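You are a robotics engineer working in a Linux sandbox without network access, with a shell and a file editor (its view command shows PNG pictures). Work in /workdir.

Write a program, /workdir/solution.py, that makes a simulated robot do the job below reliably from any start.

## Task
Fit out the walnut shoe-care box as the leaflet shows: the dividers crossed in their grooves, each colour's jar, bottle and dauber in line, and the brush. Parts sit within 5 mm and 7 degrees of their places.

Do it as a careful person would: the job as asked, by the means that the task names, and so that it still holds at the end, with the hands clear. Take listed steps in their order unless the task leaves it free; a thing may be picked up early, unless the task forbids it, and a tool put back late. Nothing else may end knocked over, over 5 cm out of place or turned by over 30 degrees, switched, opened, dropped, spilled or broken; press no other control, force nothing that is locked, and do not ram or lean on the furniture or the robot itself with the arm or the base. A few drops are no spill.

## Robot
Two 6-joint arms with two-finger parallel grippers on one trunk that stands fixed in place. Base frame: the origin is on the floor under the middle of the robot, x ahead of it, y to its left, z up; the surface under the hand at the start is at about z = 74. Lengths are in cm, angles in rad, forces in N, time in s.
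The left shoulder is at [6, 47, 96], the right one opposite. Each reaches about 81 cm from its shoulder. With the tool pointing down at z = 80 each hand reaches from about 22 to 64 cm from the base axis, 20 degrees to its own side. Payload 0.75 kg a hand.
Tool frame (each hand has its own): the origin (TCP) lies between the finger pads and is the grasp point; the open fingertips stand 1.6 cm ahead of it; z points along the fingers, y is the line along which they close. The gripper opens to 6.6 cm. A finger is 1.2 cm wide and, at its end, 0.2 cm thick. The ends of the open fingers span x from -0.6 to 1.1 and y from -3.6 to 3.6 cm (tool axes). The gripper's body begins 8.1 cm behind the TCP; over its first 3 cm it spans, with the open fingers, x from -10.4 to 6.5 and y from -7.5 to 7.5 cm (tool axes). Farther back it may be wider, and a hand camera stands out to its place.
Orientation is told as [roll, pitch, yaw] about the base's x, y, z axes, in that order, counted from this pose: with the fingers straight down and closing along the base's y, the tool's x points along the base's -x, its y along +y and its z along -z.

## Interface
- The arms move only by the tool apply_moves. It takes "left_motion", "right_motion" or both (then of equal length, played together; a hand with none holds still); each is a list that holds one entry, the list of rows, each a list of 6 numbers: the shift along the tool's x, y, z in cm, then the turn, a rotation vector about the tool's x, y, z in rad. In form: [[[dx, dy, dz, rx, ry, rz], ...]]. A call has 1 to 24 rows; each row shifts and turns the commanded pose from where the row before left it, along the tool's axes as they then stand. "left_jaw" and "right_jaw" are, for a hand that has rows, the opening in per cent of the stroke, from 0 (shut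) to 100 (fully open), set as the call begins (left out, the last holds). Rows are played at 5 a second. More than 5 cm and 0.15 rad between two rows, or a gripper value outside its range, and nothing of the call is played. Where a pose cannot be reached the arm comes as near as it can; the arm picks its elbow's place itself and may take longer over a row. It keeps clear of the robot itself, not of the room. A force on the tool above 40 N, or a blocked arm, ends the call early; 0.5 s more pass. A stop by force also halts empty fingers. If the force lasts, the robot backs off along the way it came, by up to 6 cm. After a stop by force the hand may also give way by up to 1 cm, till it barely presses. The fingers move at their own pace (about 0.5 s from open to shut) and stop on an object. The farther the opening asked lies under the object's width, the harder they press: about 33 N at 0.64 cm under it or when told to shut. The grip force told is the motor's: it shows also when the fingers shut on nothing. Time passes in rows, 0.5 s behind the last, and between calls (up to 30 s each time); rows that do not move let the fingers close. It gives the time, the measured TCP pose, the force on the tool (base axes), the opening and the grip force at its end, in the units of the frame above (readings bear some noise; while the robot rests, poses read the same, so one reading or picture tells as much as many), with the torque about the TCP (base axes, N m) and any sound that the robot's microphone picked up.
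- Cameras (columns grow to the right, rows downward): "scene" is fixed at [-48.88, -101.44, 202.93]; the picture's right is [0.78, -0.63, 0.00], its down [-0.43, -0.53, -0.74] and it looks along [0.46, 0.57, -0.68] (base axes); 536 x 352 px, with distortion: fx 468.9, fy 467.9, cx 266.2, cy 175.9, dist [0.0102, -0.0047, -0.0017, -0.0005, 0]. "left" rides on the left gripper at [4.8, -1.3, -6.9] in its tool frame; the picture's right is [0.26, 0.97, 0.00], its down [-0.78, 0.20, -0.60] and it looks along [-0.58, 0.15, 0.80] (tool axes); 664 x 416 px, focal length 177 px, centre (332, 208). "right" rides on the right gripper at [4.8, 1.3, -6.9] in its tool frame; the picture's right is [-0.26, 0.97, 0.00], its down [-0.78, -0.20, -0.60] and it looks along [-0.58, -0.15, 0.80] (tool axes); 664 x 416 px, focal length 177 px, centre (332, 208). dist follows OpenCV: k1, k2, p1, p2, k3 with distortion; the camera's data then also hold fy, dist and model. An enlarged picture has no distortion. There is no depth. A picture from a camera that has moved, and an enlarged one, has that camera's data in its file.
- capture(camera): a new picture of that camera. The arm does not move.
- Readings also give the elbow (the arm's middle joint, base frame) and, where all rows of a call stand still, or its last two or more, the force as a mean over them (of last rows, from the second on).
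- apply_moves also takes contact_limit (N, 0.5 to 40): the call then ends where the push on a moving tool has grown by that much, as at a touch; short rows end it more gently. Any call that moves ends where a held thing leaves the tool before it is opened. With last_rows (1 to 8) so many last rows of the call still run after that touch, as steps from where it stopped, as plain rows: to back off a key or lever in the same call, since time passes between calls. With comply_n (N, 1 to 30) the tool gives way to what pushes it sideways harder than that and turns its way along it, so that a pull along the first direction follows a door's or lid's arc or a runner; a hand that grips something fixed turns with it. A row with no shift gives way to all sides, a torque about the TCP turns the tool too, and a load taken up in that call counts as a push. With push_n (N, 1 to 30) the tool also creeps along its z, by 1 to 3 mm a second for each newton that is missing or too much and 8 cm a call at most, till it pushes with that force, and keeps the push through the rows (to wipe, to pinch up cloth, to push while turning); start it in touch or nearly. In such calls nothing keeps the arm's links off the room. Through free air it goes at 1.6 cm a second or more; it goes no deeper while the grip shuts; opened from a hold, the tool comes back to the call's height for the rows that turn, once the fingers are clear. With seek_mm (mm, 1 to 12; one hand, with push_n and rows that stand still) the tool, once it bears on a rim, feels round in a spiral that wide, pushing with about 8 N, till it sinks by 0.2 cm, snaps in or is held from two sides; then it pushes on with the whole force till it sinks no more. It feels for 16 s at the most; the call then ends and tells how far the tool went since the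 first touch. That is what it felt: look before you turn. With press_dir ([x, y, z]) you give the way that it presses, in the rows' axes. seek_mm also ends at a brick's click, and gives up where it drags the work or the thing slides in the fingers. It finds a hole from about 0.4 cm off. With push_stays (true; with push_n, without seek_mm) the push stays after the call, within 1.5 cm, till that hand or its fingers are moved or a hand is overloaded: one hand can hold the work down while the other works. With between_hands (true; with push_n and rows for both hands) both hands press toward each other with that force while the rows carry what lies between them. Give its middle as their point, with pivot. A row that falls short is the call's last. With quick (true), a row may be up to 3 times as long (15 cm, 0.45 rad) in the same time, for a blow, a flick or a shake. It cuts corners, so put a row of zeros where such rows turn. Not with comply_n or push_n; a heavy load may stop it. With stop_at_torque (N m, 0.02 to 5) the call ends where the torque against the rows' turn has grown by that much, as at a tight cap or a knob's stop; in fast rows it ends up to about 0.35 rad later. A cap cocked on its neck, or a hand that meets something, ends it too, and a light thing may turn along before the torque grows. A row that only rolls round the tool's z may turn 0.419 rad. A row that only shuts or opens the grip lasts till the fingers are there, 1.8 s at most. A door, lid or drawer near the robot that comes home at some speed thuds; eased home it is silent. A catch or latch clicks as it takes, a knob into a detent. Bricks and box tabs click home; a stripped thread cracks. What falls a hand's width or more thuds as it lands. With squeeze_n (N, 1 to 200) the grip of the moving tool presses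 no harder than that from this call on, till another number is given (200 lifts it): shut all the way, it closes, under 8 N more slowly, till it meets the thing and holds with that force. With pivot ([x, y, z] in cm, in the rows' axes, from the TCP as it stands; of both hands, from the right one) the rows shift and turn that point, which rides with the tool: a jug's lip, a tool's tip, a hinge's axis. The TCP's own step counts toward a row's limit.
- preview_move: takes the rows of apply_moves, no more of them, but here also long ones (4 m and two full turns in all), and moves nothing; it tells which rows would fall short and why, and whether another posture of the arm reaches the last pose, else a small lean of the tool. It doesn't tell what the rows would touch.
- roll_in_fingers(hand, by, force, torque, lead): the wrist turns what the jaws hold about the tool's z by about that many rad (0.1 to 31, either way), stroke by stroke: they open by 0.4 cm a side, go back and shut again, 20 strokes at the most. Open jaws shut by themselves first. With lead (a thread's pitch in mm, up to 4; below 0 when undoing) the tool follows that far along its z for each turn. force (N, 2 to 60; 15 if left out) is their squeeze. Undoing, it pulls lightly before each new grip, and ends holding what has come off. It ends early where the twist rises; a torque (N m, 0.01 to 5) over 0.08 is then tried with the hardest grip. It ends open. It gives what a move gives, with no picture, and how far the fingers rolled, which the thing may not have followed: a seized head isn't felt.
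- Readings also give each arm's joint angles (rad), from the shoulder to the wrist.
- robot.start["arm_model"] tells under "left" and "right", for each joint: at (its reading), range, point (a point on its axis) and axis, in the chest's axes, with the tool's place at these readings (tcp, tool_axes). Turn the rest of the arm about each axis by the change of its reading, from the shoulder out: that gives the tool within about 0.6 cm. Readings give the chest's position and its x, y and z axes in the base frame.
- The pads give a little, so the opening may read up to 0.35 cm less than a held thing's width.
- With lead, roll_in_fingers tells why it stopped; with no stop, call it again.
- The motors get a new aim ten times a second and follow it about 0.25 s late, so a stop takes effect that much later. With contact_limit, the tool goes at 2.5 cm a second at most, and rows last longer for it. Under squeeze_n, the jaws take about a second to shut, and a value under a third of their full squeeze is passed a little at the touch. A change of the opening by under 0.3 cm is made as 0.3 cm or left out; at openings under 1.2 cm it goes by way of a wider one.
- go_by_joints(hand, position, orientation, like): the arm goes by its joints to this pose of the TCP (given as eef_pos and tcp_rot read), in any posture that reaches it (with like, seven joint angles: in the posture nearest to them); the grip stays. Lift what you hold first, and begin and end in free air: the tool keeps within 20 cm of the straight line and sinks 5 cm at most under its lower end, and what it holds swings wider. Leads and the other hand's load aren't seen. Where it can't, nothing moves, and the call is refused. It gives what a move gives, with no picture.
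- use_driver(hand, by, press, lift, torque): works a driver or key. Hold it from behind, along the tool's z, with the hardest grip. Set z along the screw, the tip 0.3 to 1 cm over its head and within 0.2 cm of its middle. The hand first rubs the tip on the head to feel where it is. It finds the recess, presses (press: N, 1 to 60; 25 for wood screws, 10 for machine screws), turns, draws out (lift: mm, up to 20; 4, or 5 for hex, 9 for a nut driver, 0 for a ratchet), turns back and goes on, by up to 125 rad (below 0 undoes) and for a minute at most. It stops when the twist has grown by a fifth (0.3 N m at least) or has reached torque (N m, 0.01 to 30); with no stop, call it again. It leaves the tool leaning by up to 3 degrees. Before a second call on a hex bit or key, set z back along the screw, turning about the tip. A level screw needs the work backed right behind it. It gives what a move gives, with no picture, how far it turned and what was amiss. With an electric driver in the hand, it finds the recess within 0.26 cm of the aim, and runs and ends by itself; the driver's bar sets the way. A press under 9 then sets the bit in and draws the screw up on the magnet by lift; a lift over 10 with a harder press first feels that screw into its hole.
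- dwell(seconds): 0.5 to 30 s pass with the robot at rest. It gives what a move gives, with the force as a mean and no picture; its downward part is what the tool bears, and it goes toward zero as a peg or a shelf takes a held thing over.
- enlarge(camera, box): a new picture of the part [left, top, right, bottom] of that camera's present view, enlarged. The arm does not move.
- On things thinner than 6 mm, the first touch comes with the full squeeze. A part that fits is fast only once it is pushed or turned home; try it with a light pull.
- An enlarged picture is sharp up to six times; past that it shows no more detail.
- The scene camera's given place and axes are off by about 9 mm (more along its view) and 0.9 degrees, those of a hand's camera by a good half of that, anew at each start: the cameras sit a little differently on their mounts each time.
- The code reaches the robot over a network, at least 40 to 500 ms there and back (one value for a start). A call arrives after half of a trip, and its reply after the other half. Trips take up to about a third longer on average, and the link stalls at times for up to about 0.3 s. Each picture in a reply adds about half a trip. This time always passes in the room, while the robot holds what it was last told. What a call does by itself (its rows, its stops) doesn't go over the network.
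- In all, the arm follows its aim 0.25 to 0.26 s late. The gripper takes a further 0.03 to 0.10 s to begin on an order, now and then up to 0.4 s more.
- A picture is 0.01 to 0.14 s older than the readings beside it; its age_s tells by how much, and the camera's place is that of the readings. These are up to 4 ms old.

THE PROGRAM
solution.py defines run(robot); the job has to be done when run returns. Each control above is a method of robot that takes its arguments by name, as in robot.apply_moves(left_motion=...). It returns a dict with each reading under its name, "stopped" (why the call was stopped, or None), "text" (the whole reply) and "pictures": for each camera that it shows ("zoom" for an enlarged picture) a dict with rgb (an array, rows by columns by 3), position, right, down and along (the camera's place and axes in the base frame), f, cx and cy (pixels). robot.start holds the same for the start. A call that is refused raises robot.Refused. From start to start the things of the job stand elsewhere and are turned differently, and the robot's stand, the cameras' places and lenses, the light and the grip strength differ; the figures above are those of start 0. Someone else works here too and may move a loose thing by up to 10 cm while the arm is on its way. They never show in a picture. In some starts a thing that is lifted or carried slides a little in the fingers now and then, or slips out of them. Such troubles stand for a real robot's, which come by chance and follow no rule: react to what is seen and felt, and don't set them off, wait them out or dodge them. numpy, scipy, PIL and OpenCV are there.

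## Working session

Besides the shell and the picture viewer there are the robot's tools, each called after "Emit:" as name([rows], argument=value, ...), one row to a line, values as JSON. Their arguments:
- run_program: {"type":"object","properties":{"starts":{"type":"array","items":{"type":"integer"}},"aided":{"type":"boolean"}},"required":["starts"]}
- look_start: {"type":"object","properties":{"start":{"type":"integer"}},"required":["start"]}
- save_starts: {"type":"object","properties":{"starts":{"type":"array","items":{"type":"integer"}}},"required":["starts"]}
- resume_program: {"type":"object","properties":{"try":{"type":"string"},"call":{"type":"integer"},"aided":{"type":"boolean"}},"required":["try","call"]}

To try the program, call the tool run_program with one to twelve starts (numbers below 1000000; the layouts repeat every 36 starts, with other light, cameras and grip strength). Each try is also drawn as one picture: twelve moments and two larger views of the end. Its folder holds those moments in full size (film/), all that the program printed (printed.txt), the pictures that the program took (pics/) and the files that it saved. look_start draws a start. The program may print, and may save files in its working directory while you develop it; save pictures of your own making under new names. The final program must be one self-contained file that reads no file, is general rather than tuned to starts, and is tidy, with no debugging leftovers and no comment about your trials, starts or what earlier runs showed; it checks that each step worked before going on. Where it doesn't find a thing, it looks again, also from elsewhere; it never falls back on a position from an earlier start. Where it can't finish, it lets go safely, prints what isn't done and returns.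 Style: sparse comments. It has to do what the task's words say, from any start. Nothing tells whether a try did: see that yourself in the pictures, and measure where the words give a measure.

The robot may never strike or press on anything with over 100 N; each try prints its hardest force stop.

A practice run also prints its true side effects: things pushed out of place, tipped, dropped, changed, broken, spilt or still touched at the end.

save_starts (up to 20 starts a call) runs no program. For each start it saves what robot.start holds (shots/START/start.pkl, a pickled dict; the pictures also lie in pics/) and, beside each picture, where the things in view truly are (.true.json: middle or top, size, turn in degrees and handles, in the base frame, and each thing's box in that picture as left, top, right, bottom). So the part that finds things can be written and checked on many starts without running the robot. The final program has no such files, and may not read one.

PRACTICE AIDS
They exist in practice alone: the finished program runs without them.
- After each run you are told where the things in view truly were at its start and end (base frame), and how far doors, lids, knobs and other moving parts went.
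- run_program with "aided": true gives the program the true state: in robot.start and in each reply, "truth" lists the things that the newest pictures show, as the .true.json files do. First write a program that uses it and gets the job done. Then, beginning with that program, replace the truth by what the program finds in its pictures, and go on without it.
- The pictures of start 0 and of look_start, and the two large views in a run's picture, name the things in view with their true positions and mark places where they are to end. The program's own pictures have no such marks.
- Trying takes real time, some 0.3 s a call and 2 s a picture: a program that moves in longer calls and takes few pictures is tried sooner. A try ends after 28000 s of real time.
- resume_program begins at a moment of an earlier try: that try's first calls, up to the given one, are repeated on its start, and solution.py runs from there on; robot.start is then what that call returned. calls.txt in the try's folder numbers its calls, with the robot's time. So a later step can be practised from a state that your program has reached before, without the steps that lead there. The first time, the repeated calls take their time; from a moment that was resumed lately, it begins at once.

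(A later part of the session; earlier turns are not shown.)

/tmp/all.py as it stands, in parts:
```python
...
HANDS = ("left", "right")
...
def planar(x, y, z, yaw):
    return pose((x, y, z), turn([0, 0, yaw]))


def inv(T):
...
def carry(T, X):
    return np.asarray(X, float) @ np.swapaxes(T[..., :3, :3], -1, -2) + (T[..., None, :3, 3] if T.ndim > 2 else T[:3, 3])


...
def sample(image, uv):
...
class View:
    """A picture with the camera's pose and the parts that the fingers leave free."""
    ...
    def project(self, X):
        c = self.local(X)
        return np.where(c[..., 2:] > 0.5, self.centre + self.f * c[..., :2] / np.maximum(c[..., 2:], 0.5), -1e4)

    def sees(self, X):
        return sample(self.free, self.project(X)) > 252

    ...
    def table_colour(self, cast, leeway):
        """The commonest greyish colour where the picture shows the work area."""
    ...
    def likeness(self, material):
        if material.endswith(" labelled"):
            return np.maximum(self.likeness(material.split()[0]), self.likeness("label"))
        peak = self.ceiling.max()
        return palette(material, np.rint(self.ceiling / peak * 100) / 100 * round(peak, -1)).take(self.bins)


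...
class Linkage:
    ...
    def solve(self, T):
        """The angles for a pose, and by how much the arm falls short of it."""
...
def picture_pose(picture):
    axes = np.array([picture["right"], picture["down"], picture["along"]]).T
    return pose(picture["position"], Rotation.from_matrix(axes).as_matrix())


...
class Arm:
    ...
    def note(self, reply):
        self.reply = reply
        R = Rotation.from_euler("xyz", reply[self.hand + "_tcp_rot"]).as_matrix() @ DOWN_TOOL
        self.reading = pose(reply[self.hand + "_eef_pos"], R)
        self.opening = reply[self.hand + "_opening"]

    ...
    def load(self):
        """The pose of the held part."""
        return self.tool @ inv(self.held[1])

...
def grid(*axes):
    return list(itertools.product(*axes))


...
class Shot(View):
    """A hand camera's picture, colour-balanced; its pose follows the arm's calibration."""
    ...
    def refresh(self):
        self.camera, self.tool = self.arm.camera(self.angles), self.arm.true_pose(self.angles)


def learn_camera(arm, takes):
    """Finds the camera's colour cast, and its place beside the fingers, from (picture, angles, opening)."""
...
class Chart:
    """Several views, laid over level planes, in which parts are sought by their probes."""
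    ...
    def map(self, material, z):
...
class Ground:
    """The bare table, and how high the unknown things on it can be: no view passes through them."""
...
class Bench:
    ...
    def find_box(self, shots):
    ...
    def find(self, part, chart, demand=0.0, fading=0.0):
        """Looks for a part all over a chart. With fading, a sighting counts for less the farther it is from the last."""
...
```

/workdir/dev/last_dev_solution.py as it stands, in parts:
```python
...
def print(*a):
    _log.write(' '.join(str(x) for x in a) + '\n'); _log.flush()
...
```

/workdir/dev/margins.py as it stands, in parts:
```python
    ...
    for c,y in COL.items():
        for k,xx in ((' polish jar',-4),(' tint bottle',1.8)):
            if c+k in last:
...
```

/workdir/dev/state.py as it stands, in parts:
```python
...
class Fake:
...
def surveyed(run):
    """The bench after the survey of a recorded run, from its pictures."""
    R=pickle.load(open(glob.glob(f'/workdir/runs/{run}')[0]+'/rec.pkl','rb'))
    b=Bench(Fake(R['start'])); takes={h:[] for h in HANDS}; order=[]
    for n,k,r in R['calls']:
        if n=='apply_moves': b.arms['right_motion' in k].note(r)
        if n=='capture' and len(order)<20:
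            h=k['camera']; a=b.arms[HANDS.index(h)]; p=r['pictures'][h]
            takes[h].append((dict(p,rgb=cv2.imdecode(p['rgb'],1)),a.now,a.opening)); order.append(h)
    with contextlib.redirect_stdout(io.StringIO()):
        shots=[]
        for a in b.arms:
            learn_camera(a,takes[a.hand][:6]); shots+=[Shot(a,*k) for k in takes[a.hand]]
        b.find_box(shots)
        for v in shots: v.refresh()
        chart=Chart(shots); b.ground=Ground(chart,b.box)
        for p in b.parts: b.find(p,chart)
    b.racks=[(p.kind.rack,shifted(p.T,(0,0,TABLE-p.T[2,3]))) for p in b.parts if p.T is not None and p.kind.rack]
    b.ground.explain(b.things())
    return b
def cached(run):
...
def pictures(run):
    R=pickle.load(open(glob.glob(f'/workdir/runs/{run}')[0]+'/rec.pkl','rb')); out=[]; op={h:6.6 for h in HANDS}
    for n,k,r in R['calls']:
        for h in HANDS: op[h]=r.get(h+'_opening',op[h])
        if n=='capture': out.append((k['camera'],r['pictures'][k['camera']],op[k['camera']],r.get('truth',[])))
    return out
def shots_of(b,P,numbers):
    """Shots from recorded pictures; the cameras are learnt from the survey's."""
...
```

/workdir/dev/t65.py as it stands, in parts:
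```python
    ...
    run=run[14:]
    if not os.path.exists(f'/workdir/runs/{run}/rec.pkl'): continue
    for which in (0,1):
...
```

View /workdir/view/a.png

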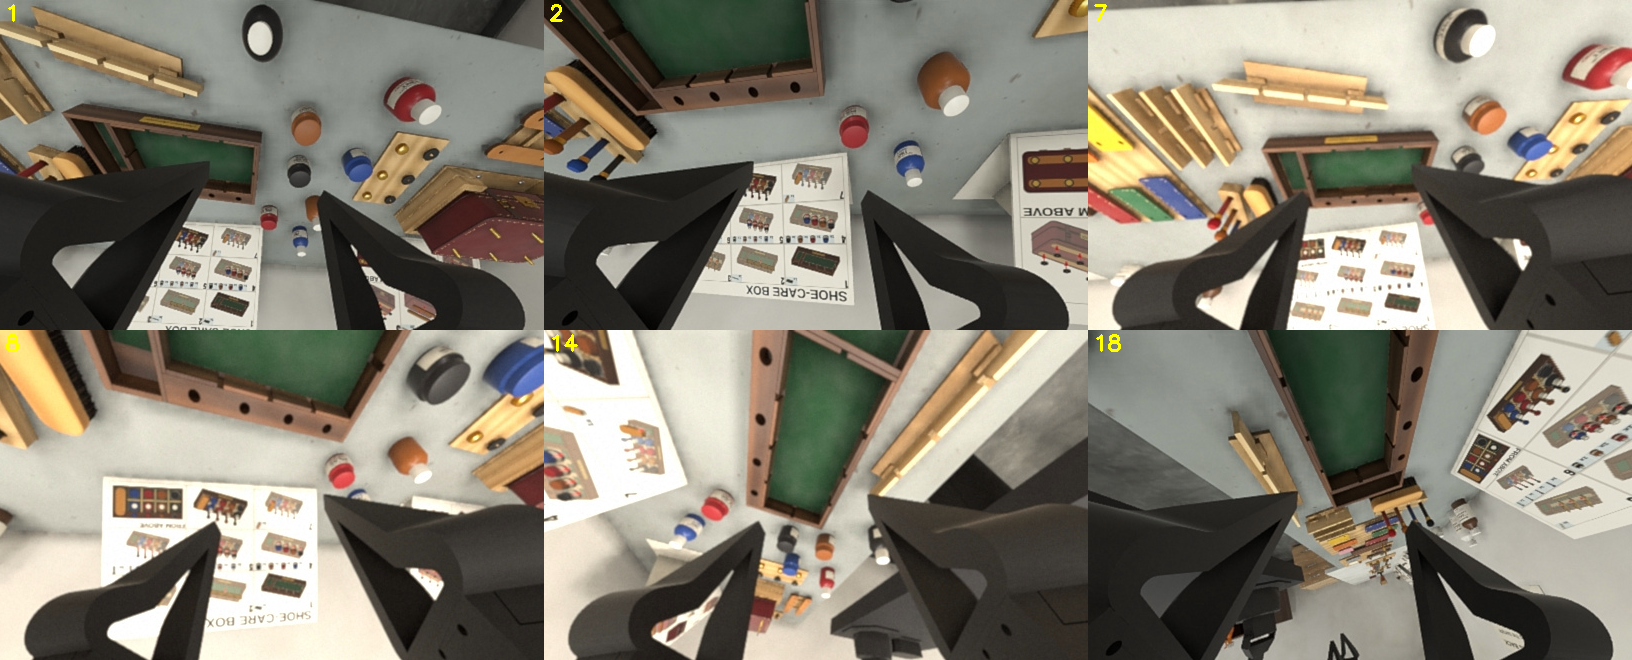

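```bash
cd /workdir && cat src/c_vision.py && sed -n 232,286p src/e_world.py
```

```text
# ---------------------------------------------------------------- pictures and fitting

TABLE_COLOUR = np.array([135.0, 145.0, 152.0])
# Shades of each material beside a table of the colour above, the first two as lit from the top, and the leeway of their hue.
SHADES = {
    "walnut": ([(116, 94, 85), (90, 72, 64), (60, 46, 38), (37, 29, 21), (27, 20, 12)], 0.075),
    "felt": ([(45, 71, 56), (36, 58, 45), (24, 42, 31)], 0.08),
    "pine": ([(235, 219, 185), (195, 177, 143), (132, 113, 85), (100, 82, 57), (78, 61, 39)], 0.055),
    "beech": ([(217, 175, 117), (184, 145, 94), (129, 98, 60), (85, 62, 36)], 0.055),
    "red": ([(157, 64, 72), (142, 47, 55), (110, 35, 40), (78, 20, 22), (80, 38, 33), (58, 28, 30)], 0.1),
    "brown": ([(154, 107, 81), (140, 89, 57), (112, 70, 42), (78, 48, 26), (55, 40, 30)], 0.07),
    "blue": ([(72, 96, 170), (53, 77, 149), (38, 57, 112), (24, 37, 74), (42, 44, 62)], 0.09),
    "black": ([(68, 72, 78), (51, 52, 56), (30, 31, 32), (15, 13, 12), (38, 33, 26)], 0.06),
    "dark": ([(48, 48, 50), (30, 31, 32), (15, 13, 12), (41, 33, 22), (56, 47, 35)], 0.07),
    "brass": ([(210, 190, 110), (164, 139, 68), (120, 92, 34), (99, 68, 19)], 0.09),
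    "white": ([(241, 252, 261), (210, 222, 230), (155, 158, 161), (120, 121, 121)], 0.045),
    "label": ([(160, 160, 157), (126, 125, 121), (98, 96, 92)], 0.03),
    "table": ([(140, 150, 157), (118, 127, 133), (92, 98, 102)], 0.04),
    "finger": ([(38, 39, 41), (20, 21, 22), (8, 8, 8)], 0.12),
}


def hue_space(rgb):
    c = np.log(np.asarray(rgb, np.float32) + 20)
    return np.stack([c[..., 0] - c[..., 1], c[..., 2] - c[..., 1], c.mean(-1)], -1)


HUE_LOW, HUE_STEP, HUE_BINS = np.float32([-0.9, -0.9, 3.0]), np.float32([0.0125, 0.0125, 0.07]), (170, 140, 42)


@functools.lru_cache(100)
def shade_table(shades, widths):
    axes = np.ix_(*[low + step * np.arange(n) for low, step, n in zip(HUE_LOW, HUE_STEP, HUE_BINS)])
    distances = (sum(np.float32((axis - s) / w) ** 2 for axis, s, w in zip(axes, shade, widths)) for shade in hue_space(shades))
    return np.uint8(255.5 / (1 + (functools.reduce(np.minimum, distances) / 4) ** 2)).ravel()


def palette(material, ceiling):
    """How much each bin of the hue space looks like a material, from 0 to 255, to a camera that clips at the ceiling."""
    shades, leeway = SHADES[material.split()[0]]
    shades, range_ = (shades[:2], 0.16) if material.endswith(" top") else (shades, 0.22)
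    clipped = [tuple(np.minimum(bright, ceiling)) for bright in np.outer((0.9, 1, 1.12), shades[0]) if (bright > ceiling).any()]
    return shade_table(tuple(shades + clipped), (leeway, leeway, range_))


def sample(image, uv):
    uv = np.ascontiguousarray(uv, np.float32)
    flat = uv.reshape(-1, 2)
    padded = np.zeros((-(-len(flat) // 512) * 512, 2), np.float32)
    padded[:len(flat)] = flat
    out = cv2.remap(image, padded.reshape(-1, 512, 2), None, cv2.INTER_LINEAR, borderMode=cv2.BORDER_CONSTANT)
    return out.reshape(-1, *image.shape[2:])[:len(flat)].reshape(uv.shape[:-1] + image.shape[2:])


class View:
    """A picture with the camera's pose and the parts that the fingers leave free."""

    def __init__(self, picture, camera, covers=()):
        self.camera, self.f = camera, picture["f"]
        self.centre = np.array([picture["cx"], picture["cy"]]) - 0.5
        rgb = picture["rgb"][:int(self.centre[1] + 0.85 * self.f) + 3]
        self.rgb, self.ceiling = cv2.GaussianBlur(rgb.astype(np.float32), (0, 0), 0.6), np.full(3, 255.0)
        self.free = np.zeros(rgb.shape[:2], np.uint8)
        self.free[3:-3, 3:-3] = 255
        for points in covers:
            local = self.local(points)
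            local[:, 2] = np.maximum(local[:, 2], 0.3)
            hull = cv2.convexHull((self.centre + self.f * local[:, :2] / local[:, 2:]).astype(np.int32))
            cv2.fillConvexPoly(self.free, hull, 0)

    def balance(self, table):
        self.rgb *= np.float32(TABLE_COLOUR / table)
        self.ceiling *= TABLE_COLOUR / table

    @property
    def eye(self):
        return self.camera[:3, 3]

    def local(self, X):
        return (X - self.eye) @ self.camera[:3, :3]

    def project(self, X):
        c = self.local(X)
        return np.where(c[..., 2:] > 0.5, self.centre + self.f * c[..., :2] / np.maximum(c[..., 2:], 0.5), -1e4)

    def sees(self, X):
        return sample(self.free, self.project(X)) > 252

    def rays(self, step=1):
        v, u = np.indices(self.free.shape, np.float32)[:, ::step, ::step]
        return unit(np.stack([u - self.centre[0], v - self.centre[1], np.full_like(u, self.f)], -1)) @ self.camera[:3, :3].T

    def table_colour(self, cast, leeway):
        """The commonest greyish colour where the picture shows the work area."""
        rays = self.rays(3)
        X = self.eye + rays * (TABLE - self.eye[2]) / np.minimum(rays[..., 2:], -1e-3)
        pixels = cv2.blur(self.rgb, (3, 3))[::3, ::3][(self.free[::3, ::3] > 0) & (np.abs(X[..., :2] - (43, 0)) < (23, 52)).all(-1)] / cast
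        d = hue_space(pixels) - hue_space(TABLE_COLOUR)
        fair = (np.abs(d[:, :2]).max(1) < leeway) & (np.abs(d[:, 2]) < 0.65)
        if fair.sum() < 300:
            return None
        pixels, d = pixels[fair], d[fair] / (0.025, 0.025, 0.15)
        seeds = d[::max(1, len(d) // 150)]
        weights = np.exp(-0.5 * ((d[None, ::4] - seeds[:, None]) ** 2).sum(-1))
        best = weights[weights.sum(1).argmax()]
        return best @ pixels[::4] / best.sum()

    def bins(self):
        bins = np.rint((hue_space(self.rgb) - HUE_LOW) / HUE_STEP).astype(np.int32)
        return np.ravel_multi_index(np.moveaxis(bins, -1, 0), HUE_BINS, mode="clip").astype(np.int32)

    def likeness(self, material):
        if material.endswith(" labelled"):
            return np.maximum(self.likeness(material.split()[0]), self.likeness("label"))
        peak = self.ceiling.max()
        return palette(material, np.rint(self.ceiling / peak * 100) / 100 * round(peak, -1)).take(self.bins)


class Edges:
    """The model's edges in one view, with the picture's evidence along each edge point's normal."""

    def __init__(self, view, shape, T, freedom, reach, blockers, most):
        E = shape.edges(carry(inv(T), view.eye), T[2, :3])
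        X = carry(T, E[:, :3])
        keep = view.sees(X)
        for other, where in blockers:
            back = inv(where)
            keep &= ~other.hides(carry(back, X), carry(back, view.eye), -0.02)
        keep = np.flatnonzero(keep)
        keep = keep[np.linspace(0, len(keep) - 1, min(most, len(keep))).astype(int)]
        E, X = E[keep], X[keep]
        self.count = len(X)
        if not self.count:
            return
        uv = view.project(X)
        along = unit(view.project(X + 0.01 * E[:, 3:6] @ T[:3, :3].T) - uv)
        normal = along[:, ::-1] * (1, -1)
        inward = view.project(X + 0.01 * E[:, 6:9] @ T[:3, :3].T) - uv
        normal *= np.where((normal * inward).sum(1) > 0, -1, 1)[:, None]
        moved = view.project(X[:, None] + 0.01 * freedom.flow(X))
        self.slope = ((moved - uv[:, None]) * normal[:, None]).sum(-1) / 0.01
        self.pixel = view.local(X)[:, 2] / view.f
        self.runs = E[:, 3:5] ** 2
        half = int(np.clip(reach * np.percentile(np.linalg.norm(self.slope, axis=1), 90), 4, 90)) + 3
        self.offsets = np.arange(-half, half + 1.0)
        line = uv[:, None] + normal[:, None] * self.offsets[:, None]
        profile = sum(sample(view.rgb, line + along[:, None] * k) for k in (-1.2, 0, 1.2)) / 3
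        step = np.linalg.norm(np.roll(profile, -1, 1) - np.roll(profile, 1, 1), axis=2)
        before, after = np.roll(step, 1, 1), np.roll(step, -1, 1)
        peak = (step > before) & (step >= after) & (np.roll(sample(view.free, line), -1, 1) > 252)
        peak[:, :2] = peak[:, -2:] = False
        self.exact = self.offsets + 0.5 * (before - after) / np.minimum(before - 2 * step + after, -1e-6) * peak
        contrast = (step / (profile.mean(2) + 35)) ** 2
        inside = np.zeros_like(step)
        for m in np.unique(E[:, 9]).astype(int):
            rows = E[:, 9] == m
            inside[rows] = sample(view.likeness(MATERIALS[m]), line[rows]) / 255
        inner, outer = np.maximum(np.roll(inside, 1, 1), np.roll(inside, 2, 1)), np.roll(inside, -2, 1)
        self.weight = peak * contrast / (contrast + 0.015) * inner * (1 - 0.3 * outer)

    def votes(self, blur):
        spread = np.exp(-0.5 * (np.arange(-int(3 * blur) - 1, int(3 * blur) + 2) / blur) ** 2)
        return np.minimum(cv2.filter2D(self.weight.astype(np.float32), -1, spread[None], borderType=cv2.BORDER_CONSTANT),
                          cv2.dilate(self.weight.astype(np.float32), np.ones((1, 2 * int(2 * blur) + 3))))

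    def match(self, a, width):
        d = self.exact - (self.slope @ a)[:, None]
        fit = self.weight * np.exp(-0.5 * (d / width) ** 2)
        k = np.arange(self.count), fit.argmax(1)
        return d[k], fit[k]


class Fit:
    """The score is the share of the edges that were found; weakest is that of those along x or those along y."""

    def __init__(self, motion, information, matches=np.zeros(0), runs=np.zeros((0, 2))):
        self.motion, self.information, self.count = motion, information, len(matches)
        self.score = matches.sum() / max(self.count, 1)
        self.weakest = ((matches @ runs + 10 * self.score) / (runs.sum(0) + 10)).min()


def search(sets, size, samples=1500):
    """Coarse alignment: a shrinking cloud of trial motions votes on the edge evidence."""
    cloud = RNG.normal(size=(samples, size)) * 1.1
    total = sum(e.count for e in sets)
    for _ in range(7):
        spread = np.linalg.cholesky(np.cov(cloud.T).reshape(size, size) + 1e-8 * np.eye(size))
        score = -0.004 * (cloud ** 2).sum(1)
        for e in sets:
            blur = max(0.9, 0.22 * np.median(np.linalg.norm(e.slope @ spread, axis=1)))
            at = np.clip(np.rint(cloud @ e.slope.T - e.offsets[0]).astype(int), 0, len(e.offsets) - 1)
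            score += e.votes(blur)[np.arange(e.count), at].sum(1) / total
        elite = cloud[np.argsort(-score)[:samples // 25]]
        jitter = np.linalg.cholesky(np.cov(elite.T).reshape(size, size) + 1e-8 * np.eye(size))
        cloud = elite[RNG.integers(len(elite), size=samples)] + 0.5 * RNG.normal(size=(samples, size)) @ jitter.T
        cloud[0] = elite[0]
    return cloud[0]


def fit(sights, freedom, blockers=(), coarse=True):
    """Moves the shapes in sights, a list of (view, shape, pose), as one body onto the pictures' edges."""
    size = freedom.basis.shape[1]
    a = np.zeros(size)

    def gather(reach, most):
        D = freedom.motion(a)
        here = Freedom(carry(D, freedom.centre), freedom.basis)
        sets = [Edges(view, shape, D @ T, here, reach, blockers, most) for view, shape, T in sights]
        return [e for e in sets if e.count]

    for reach in ((3.0, 1.0) if coarse else ()):
        sets = gather(reach, max(60, 260 // len(sights)))
        if sum(e.count for e in sets) < 8:
            return Fit(np.eye(4), np.eye(size))
        for e in sets:
            e.slope *= reach / 3
        a = a + search(sets, size) * reach / 3
    for widths in ((2.5, 2.0, 1.5, 1.5), (1.5, 1.2, 1.0, 1.0)):
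        sets = gather(0.3, 900)
        if sum(e.count for e in sets) < 8:
            return Fit(np.eye(4), np.eye(size))
        step = np.zeros(size)
        for width in widths:
            H, g, matches = np.eye(size), -(a + step), []
            for e in sets:
                d, w = e.match(step, width * np.maximum(1, 0.035 / e.pixel)[:, None])
                matches.append(w)
                w = w / (1.0 + (0.05 / e.pixel) ** 2)
                H += e.slope.T @ (e.slope * w[:, None])
                g += e.slope.T @ (w * d)
            step = step + np.linalg.solve(H, g)
        a = a + step
    return Fit(freedom.motion(a), H, np.concatenate(matches), np.concatenate([e.runs for e in sets]))
    def lay(self, view, image, z):
        """A view's image, laid over the level z."""
        plane = np.array([(0, self.cell, 0), (self.cell, 0, 0), self.floor[0, 0] + z * UP - view.eye]).T
        lens = np.array([(view.f, 0, view.centre[0]), (0, view.f, view.centre[1]), (0, 0, 1)])
        flags = cv2.INTER_LINEAR | cv2.WARP_INVERSE_MAP
        return cv2.warpPerspective(image, lens @ view.camera[:3, :3].T @ plane, self.floor.shape[1::-1], flags=flags) / np.float32(255)

    def layers(self, material, z):
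        """From each view, the material's likeness over the level z, and the weight that it has there."""
        for view, steep in zip(self.views, self.steep):
            over = view.eye[2] - TABLE - z
            if over > 2:
                yield self.lay(view, view.likeness(material), z), self.lay(view, steep, z) * np.float32(900 / over ** 2)

    def map(self, material, z):
        z = round(z * 2.5) / 2.5
        if (material, z) not in self.maps:
            total, weights = np.zeros(self.floor.shape[:2], np.float32), 0.03
            for likeness, weight in self.layers(material, z):
                total, weights = total + likeness * weight, weights + weight
            self.maps[material, z] = total / weights
        return self.maps[material, z]

    def rate(self, probes, T):
        total = 0.0
        for material, weight, points in probes:
            for x, y, z in carry(T, points) - self.floor[0, 0]:
                i, j = np.clip(np.rint([x / self.cell, y / self.cell]), 0, np.array(self.floor.shape[:2]) - 1).astype(int)
                total += weight / len(points) * self.map(material, max(z, 0))[i, j] if z > -0.4 else 0
        return total

    def peaks(self, probes, rest, yaws, count, allowed=True):
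        """The likeliest poses of a thing that rests as given, turned by any of the yaws."""
        best, which = np.full(self.floor.shape[:2], -9, np.float32), np.zeros(self.floor.shape[:2])
        rows, cols = best.shape
        for yaw in yaws:
            score = np.zeros_like(best)
            for material, weight, points in probes:
                for x, y, z in carry(planar(0, 0, 0, yaw) @ rest, points):
                    i, j = round(x / self.cell), round(y / self.cell)
                    if z > 0 and abs(i) < rows and abs(j) < cols:
                        part = self.map(material, z)[max(i, 0):rows + min(i, 0), max(j, 0):cols + min(j, 0)]
                        score[max(-i, 0):rows + min(-i, 0), max(-j, 0):cols + min(-j, 0)] += np.float32(weight / len(points)) * part
            which[score > best] = yaw
            best = np.maximum(best, score)
        best = np.where(allowed, best, np.float32(-9))
        cv2.rectangle(best, (0, 0), (cols - 1, rows - 1), -9, int(6 / self.cell))
        found = []
        for _ in range(count):
            i, j = np.unravel_index(best.argmax(), best.shape)
            found.append((float(best[i, j]), planar(*self.floor[i, j], which[i, j]) @ rest))
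            cv2.circle(best, (int(j), int(i)), int(2 / self.cell), -9, -1)
        return found
```

```bash
cd /workdir/dev && cat > t76.py <<'EOF'
from state import *
run=sys.argv[1]
b=cached(run); P=pictures(run); shots=shots_of(b,P,range(1,21))
print([(a.hand,round(a.level),a.cast) for a in b.arms])
truth={}
for p in P[:20]:
    for t in p[3]: truth[t['name']]=t
ims=[]
for k in map(int,sys.argv[2:]):
    s=shots[k-1]; raw=cv2.imdecode(P[k-1][1]['rgb'],1)
    print(k,s.arm.hand,'ceiling',s.ceiling,'table',s.table_colour(1,0.1))
    rgb=np.clip(s.rgb[...,::-1],0,255).astype(np.uint8)
    row=[raw[:330,60:604,::-1],cv2.cvtColor(s.likeness('pine top'),cv2.COLOR_GRAY2BGR)[:330,60:604],cv2.cvtColor(s.likeness('table'),cv2.COLOR_GRAY2BGR)[:330,60:604]]
    ims.append(np.hstack(row))
    for n,t in truth.items():
        if 'divider' in n:
            T=planar(t['centre'][0],t['centre'][1]+.3,74.8,math.radians(t['yaw'])); X=carry(T,grid((-4,-2,2,4),np.arange(-.8,.8,.1),[3.4])); ok=s.sees(X)
            if ok.all():
                v=sample(raw.astype(np.float32),s.project(X)).reshape(4,-1,3); w=sample(s.rgb,s.project(X)).reshape(4,-1,3); i=v[...,0].argmax(1)
                print('   ',n,v[range(4),i].mean(0).round(),w[range(4),i].mean(0).round())
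cv2.imwrite('/workdir/view/a.png',np.vstack(ims))
EOF
python3 t76.py 054_start2411 9 11 12
```

```text
[('left', 135, array([1.064, 1.017, 0.927])), ('right', 211, array([1.105, 1.013, 0.895]))]
9 right ceiling [161.538 176.23  199.502] table [135.82  145.801 152.732]
11 right ceiling [155.942 170.125 192.591] table [136.435 146.166 152.8  ]
    short divider [255. 253. 205.] [155. 168. 154.]
12 right ceiling [149.247 162.821 184.323] table [137.081 147.363 154.517]
    long divider [255. 254. 227.] [149. 161. 162.]
    short divider [255. 253. 202.] [148. 160. 144.]
```

View /workdir/view/a.png

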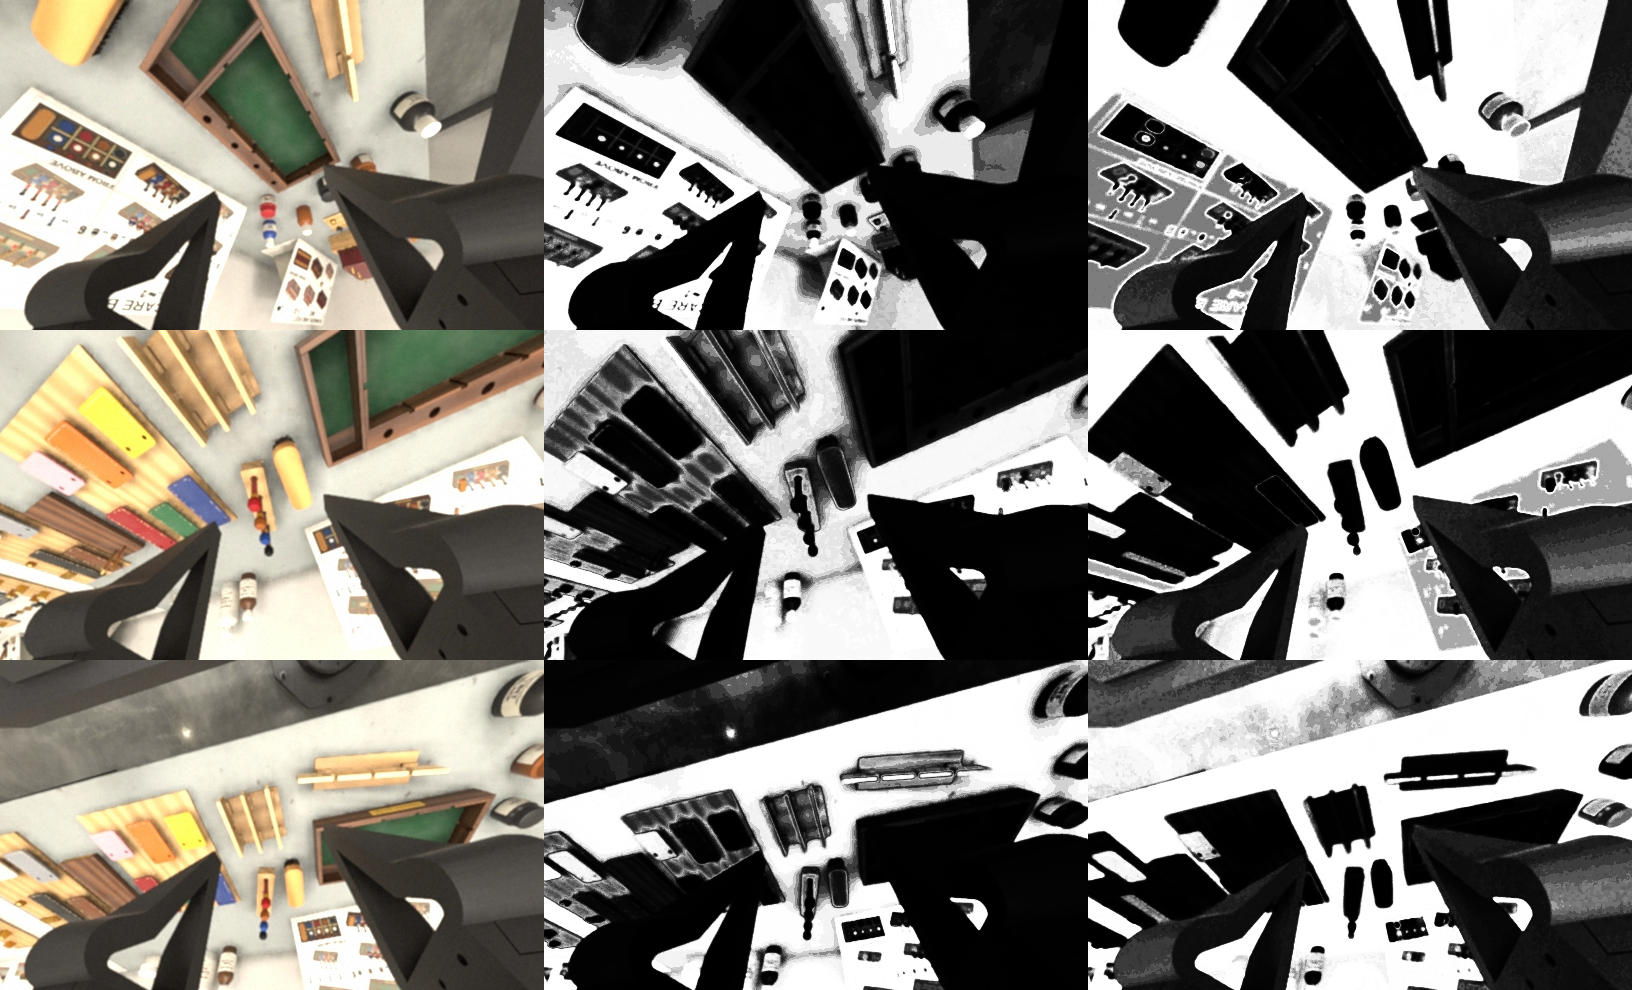

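```bash
cd /workdir/dev && cat > t77.py <<'EOF'
from state import *
import re,os
from multiprocessing import Pool
def one(d):
    try:
        R=pickle.load(open(d+'/rec.pkl','rb')); b=Bench(Fake(R['start'])); out=[]
        caps=[(k['camera'],r['pictures'][k['camera']]) for n,k,r in R['calls'] if n=='capture'][:12]
        for arm in b.arms:
            cs=[View(dict(p,rgb=cv2.imdecode(p['rgb'],1)),picture_pose(p)).table_colour(1,0.3) for h,p in caps if h==arm.hand]
            out.append(np.median([c for c in cs if c is not None],0))
        aided=any('truth' in r for n,k,r in R['calls'][:5])
        return d.split('/')[-1],out,aided,sum(n=='capture' for n,k,r in R['calls'])
    except Exception as e: return None
if __name__=='__main__':
    by={}
    for d in sorted(glob.glob('/workdir/runs/0*_start*')):
        if os.path.exists(d+'/rec.pkl') and int(d.split('/')[-1][:3])>=19: by[d.split('start')[-1]]=d
    res=[r for r in Pool(4).map(one,list(by.values())) if r]
    pickle.dump(res,open('levels.pkl','wb'))
    L=np.array([[c.max() for c in r[1]] for r in res]); print(len(res),np.percentile(L,[0,1,5,25,50,75,90,95,99,100]).round())
    for r in sorted(res,key=lambda r:-max(c.max() for c in r[1]))[:14]: print(r[0],r[1][0].round(),r[1][1].round(),r[2],r[3])
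    for r in sorted(res,key=lambda r:min(c.mean() for c in r[1]))[:4]: print(r[0],r[1][0].round(),r[1][1].round(),r[2],r[3])
EOF
nproc; time python3 t77.py
```

```text
2
134 [ 85. 100. 112. 126. 137. 151. 166. 175. 196. 250.]
043_start2062 [133. 139. 140.] [248. 250. 249.] True 185
054_start2411 [142. 146. 139.] [222. 218. 202.] True 271
040_start2031 [178. 174. 162.] [198. 196. 180.] True 131
024_start27 [196. 191. 175.] [147. 142. 132.] True 87
041_start1005 [191. 181. 178.] [144. 147. 141.] True 108
040_start2105 [167. 162. 149.] [190. 176. 159.] True 124
047_start2319 [138. 143. 136.] [182. 186. 181.] True 134
044_start2223 [168. 177. 180.] [136. 150. 155.] True 117
041_start2015 [178. 179. 172.] [170. 175. 165.] True 110
053_start2402 [179. 175. 167.] [165. 159. 152.] True 104
023_start26 [121. 125. 124.] [173. 179. 175.] True 103
042_start2206 [174. 178. 171.] [164. 162. 149.] True 115
044_start2230 [175. 173. 168.] [169. 175. 175.] True 114
047_start2315 [175. 173. 166.] [155. 156. 148.] True 117
040_start2098 [85. 85. 82.] [137. 136. 129.] True 117
041_start2102 [112. 109. 105.] [91. 91. 86.] True 129
044_start2229 [103. 108. 105.] [89. 97. 95.] True 147
027_start0 [102.  97.  88.] [106. 107. 105.] True 113
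real	0m19.431s
user	0m34.095s
sys	0m2.106s
```

```bash
cd /workdir/dev && cat > t78.py <<'EOF'
"""Survey on recorded pictures with one camera made brighter. usage: t78.py tag level[,level] nruns"""
from state import *
from multiprocessing import Pool
import re
NAMES={'jar':'polish jar','bottle':'tint bottle'}
def survey(job):
    run,hand,gain=job
    R=pickle.load(open(f'/workdir/runs/{run}/rec.pkl','rb'))
    b=Bench(Fake(R['start'])); takes={h:[] for h in HANDS}; n=0; truth={}
    for name,k,r in R['calls']:
        if name=='apply_moves': b.arms['right_motion' in k].note(r)
        if name=='capture' and n<20:
            n+=1; h=k['camera']; a=b.arms[HANDS.index(h)]; p=r['pictures'][h]
            for t in r.get('truth',[]): truth[t['name']]=t
            rgb=cv2.imdecode(p['rgb'],1)
            if h==hand: rgb=np.clip(rgb*gain,0,255).astype(np.uint8)
            takes[h].append((dict(p,rgb=rgb),a.links.solve(picture_pose(p)@inv(a.given_mount))[0],a.opening))
    out=io.StringIO()
    with contextlib.redirect_stdout(out):
        shots=[]
        for a in b.arms:
            learn_camera(a,takes[a.hand][:6]); shots+=[Shot(a,*k) for k in takes[a.hand]]
        ok=b.find_box(shots)
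        for v in shots: v.refresh()
        chart=Chart(shots); b.ground=Ground(chart,b.box)
        for p in b.parts: b.find(p,chart)
    lines=out.getvalue().splitlines()
    ratings=[float(l.split(' 1 ')[1].split()[0]) for l in lines if l.startswith('   find')]
    boxes=[float(l.split()[3]) for l in lines if 'box fit' in l]
    res=[]
    for p,rt in zip(b.parts,ratings):
        last=p.kind.name.split()[-1]; name=p.kind.name.replace(last,NAMES.get(last,last))
        c=[t['centre'] for n_,t in truth.items() if name in n_]
        e=min(np.linalg.norm((p.last-x)[:2]) for x in c) if c else 0
        res.append((p.kind.name,round(rt-p.kind.sure,2),round(float(e),1)))
    return job,ok,min(boxes),res
if __name__=='__main__':
    L=pickle.load(open('levels.pkl','rb')); L=[r for r in L if r[2] and int(r[0][:3])>=40 and max(c.max() for c in r[1])<200]
    rng=np.random.default_rng(0); L=[L[i] for i in rng.permutation(len(L))[:int(sys.argv[3])]]
    jobs=[('054_start2411','right',1.0),('043_start2062','right',1.0)]
    for level in map(float,sys.argv[2].split(',')):
        for i,r in enumerate(L):
            h=i%3>0
            jobs.append((r[0],HANDS[h],round(level/r[1][h].max(),2) if level else 1.0))
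    res=[]
    for job,ok,box,parts in Pool(2).imap(survey,jobs):
        res.append((job,ok,box,parts))
        bad=[p for p in parts if p[1]<0.08 or p[2]>1.5]
        print(job[0][-4:],job[1][0],job[2],'' if ok else 'NOBOX',box,'min',min(p[1] for p in parts),'div',min(p[1] for p in parts[:4]),' '.join('%s:%s/%s'%(n.replace(' ','')[:9],m,e) for n,m,e in bad),flush=True)
    pickle.dump(res,open(f'/tmp/t78_{sys.argv[1]}.pkl','wb'))
EOF
time timeout 570 python3 t78.py old 200,225,260 6
```

```text
2411 r 1.0  0.53 min -0.11 div -0.11 longdivid:0.0/0.2 shortdivi:-0.1/31.4 shortdivi:-0.11/31.3 shortdivi:-0.11/31.3
2062 r 1.0  0.61 min -0.13 div -0.13 longdivid:-0.05/0.8 shortdivi:-0.13/32.6 shortdivi:-0.1/32.4 shortdivi:-0.1/32.3
2211 l 1.17  0.64 min 0.29 div 0.34 shortdivi:0.41/4.0 shortdivi:0.4/8.2
2204 r 1.42  0.58 min 0.06 div 0.14 shortdivi:0.25/8.1 shortdivi:0.14/3.9 reddauber:0.06/0.5
2065 r 1.37  0.61 min -0.05 div 0.17 shortdivi:0.22/8.9 shortdivi:0.17/4.7 reddauber:-0.05/0.9
2344 l 1.44  0.49 min 0.14 div 0.35 shortdivi:0.43/8.5 shortdivi:0.49/4.3
2105 r 1.05  0.5 min -0.04 div -0.04 shortdivi:0.13/8.6 shortdivi:0.04/4.3 shortdivi:-0.04/0.6
2349 r 1.81  0.52 min 0.06 div 0.06 shortdivi:0.19/8.4 shortdivi:0.06/4.2
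2211 l 1.32  0.64 min 0.22 div 0.22 shortdivi:0.34/8.2 shortdivi:0.29/4.0
2204 r 1.59  0.58 min -0.02 div -0.02 shortdivi:0.21/8.1 shortdivi:-0.02/0.3 shortdivi:-0.02/0.3 reddauber:0.05/0.5
2065 r 1.55  0.61 min -0.04 div -0.02 shortdivi:0.06/0.7 shortdivi:-0.02/8.9 shortdivi:-0.02/8.9 reddauber:-0.04/0.9
2344 l 1.62  0.49 min 0.09 div 0.28 shortdivi:0.38/8.5 shortdivi:0.39/4.3
2105 r 1.19  0.5 min -0.15 div -0.15 shortdivi:0.01/8.6 shortdivi:-0.15/0.6 shortdivi:-0.15/0.6
2349 r 2.03  0.52 min -1.2 div -1.2 shortdivi:0.07/8.4 shortdivi:-1.2/76.4 shortdivi:-1.2/76.4
2211 l 1.52  0.63 min 0.11 div 0.14 shortdivi:0.35/4.0 shortdivi:0.34/8.2
2204 r 1.84  0.58 min -1.1 div -0.03 shortdivi:0.15/8.1 shortdivi:0.02/3.9 shortdivi:-0.03/0.3 browndaub:-1.1/27.8 reddauber:-0.08/0.5
2065 r 1.79  0.6 min -0.24 div -0.24 shortdivi:0.06/0.7 shortdivi:-0.24/9.0 shortdivi:-0.24/9.0 reddauber:-0.06/0.9
2344 l 1.87  0.48 min -1.1 div 0.24 shortdivi:0.38/8.5 shortdivi:0.24/4.3 bluebottl:-0.02/0.7 browndaub:-1.1/70.6
2105 r 1.37  0.45 min -0.28 div -0.28 longdivid:0.02/0.5 shortdivi:-0.28/0.6 shortdivi:-0.28/0.6 shortdivi:-0.28/0.6 bluedaube:0.04/0.0
2349 r 2.35  0.52 min -0.04 div -0.04 shortdivi:0.06/8.3 shortdivi:-0.03/4.2 shortdivi:-0.04/4.2
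real	2m26.002s
user	4m46.531s
sys	0m0.431s
```

```bash
cd /workdir && python3 dev/judge.py 043_start2062 | cut -c1-120 | head -24; cd dev; python3 t76.py 043_start2062 11 12 14
```

```text
== 043_start2062 | The box is fitted out.
    69 find short divider 1 -0.17 0 [ 30.61 -24.94  76.47   0.     0.     1.  ]
    85 find short divider 1 -0.16 0 [ 30.55 -23.69  76.48   0.     0.     1.  ]
    88 find short divider 1 -0.16 0 [32.06  5.38 76.45  0.    0.    1.  ]
    97 find short divider 1 -0.24 0 [ 31.16 -33.03  76.46   0.     0.     1.  ]
    117 find short divider 1 -0.17 0 [ 30.75 -25.04  76.37   0.     0.     1.  ]
    120 find short divider 1 -0.16 0 [ 30.75 -24.32  76.37   0.     0.     1.  ]
    378 STOP 494 stopped in row 4 (left hand): the held thing left the tool; the commanded pose is now the measured one
    379 MISHAP stopped in row 4 (left hand): the held thing left the tool; the commanded pose is now the measured one op
    385 find black bottle 13 2.03 0 [42.87 16.21 77.99  0.    0.    1.  ]
    391 STOP 513 stopped in row 6 (left hand): the held thing left the tool; the commanded pose is now the measured one
    392 MISHAP stopped in row 6 (left hand): the held thing left the tool; the commanded pose is now the measured one op
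    398 find black bottle 13 2.01 0 [42.74 16.53 78.04  0.    0.    1.  ]
    536 MISHAP the box isn't where it was opening 3.92 [ 49.8 -23.   85.4]
    worst [(0.21, 'red polish jar', 0), (0.32, 'blue polish jar', 0)] max tilt 0 13
[('left', 129, array([1.036, 1.004, 0.964])), ('right', 229, array([1.063, 0.996, 0.948]))]
11 right ceiling [139.172 148.581 156.023] table [134.785 144.91  151.911]
    short divider [255. 254. 251.] [137. 147. 152.]
12 right ceiling [138.149 147.488 154.876] table [135.197 145.02  152.078]
    short divider [255. 255. 250.] [137. 147. 151.]
14 right ceiling [139.694 149.138 156.608] table [132.153 142.513 149.359]
    long divider [255. 254. 246.] [137. 145. 146.]
```

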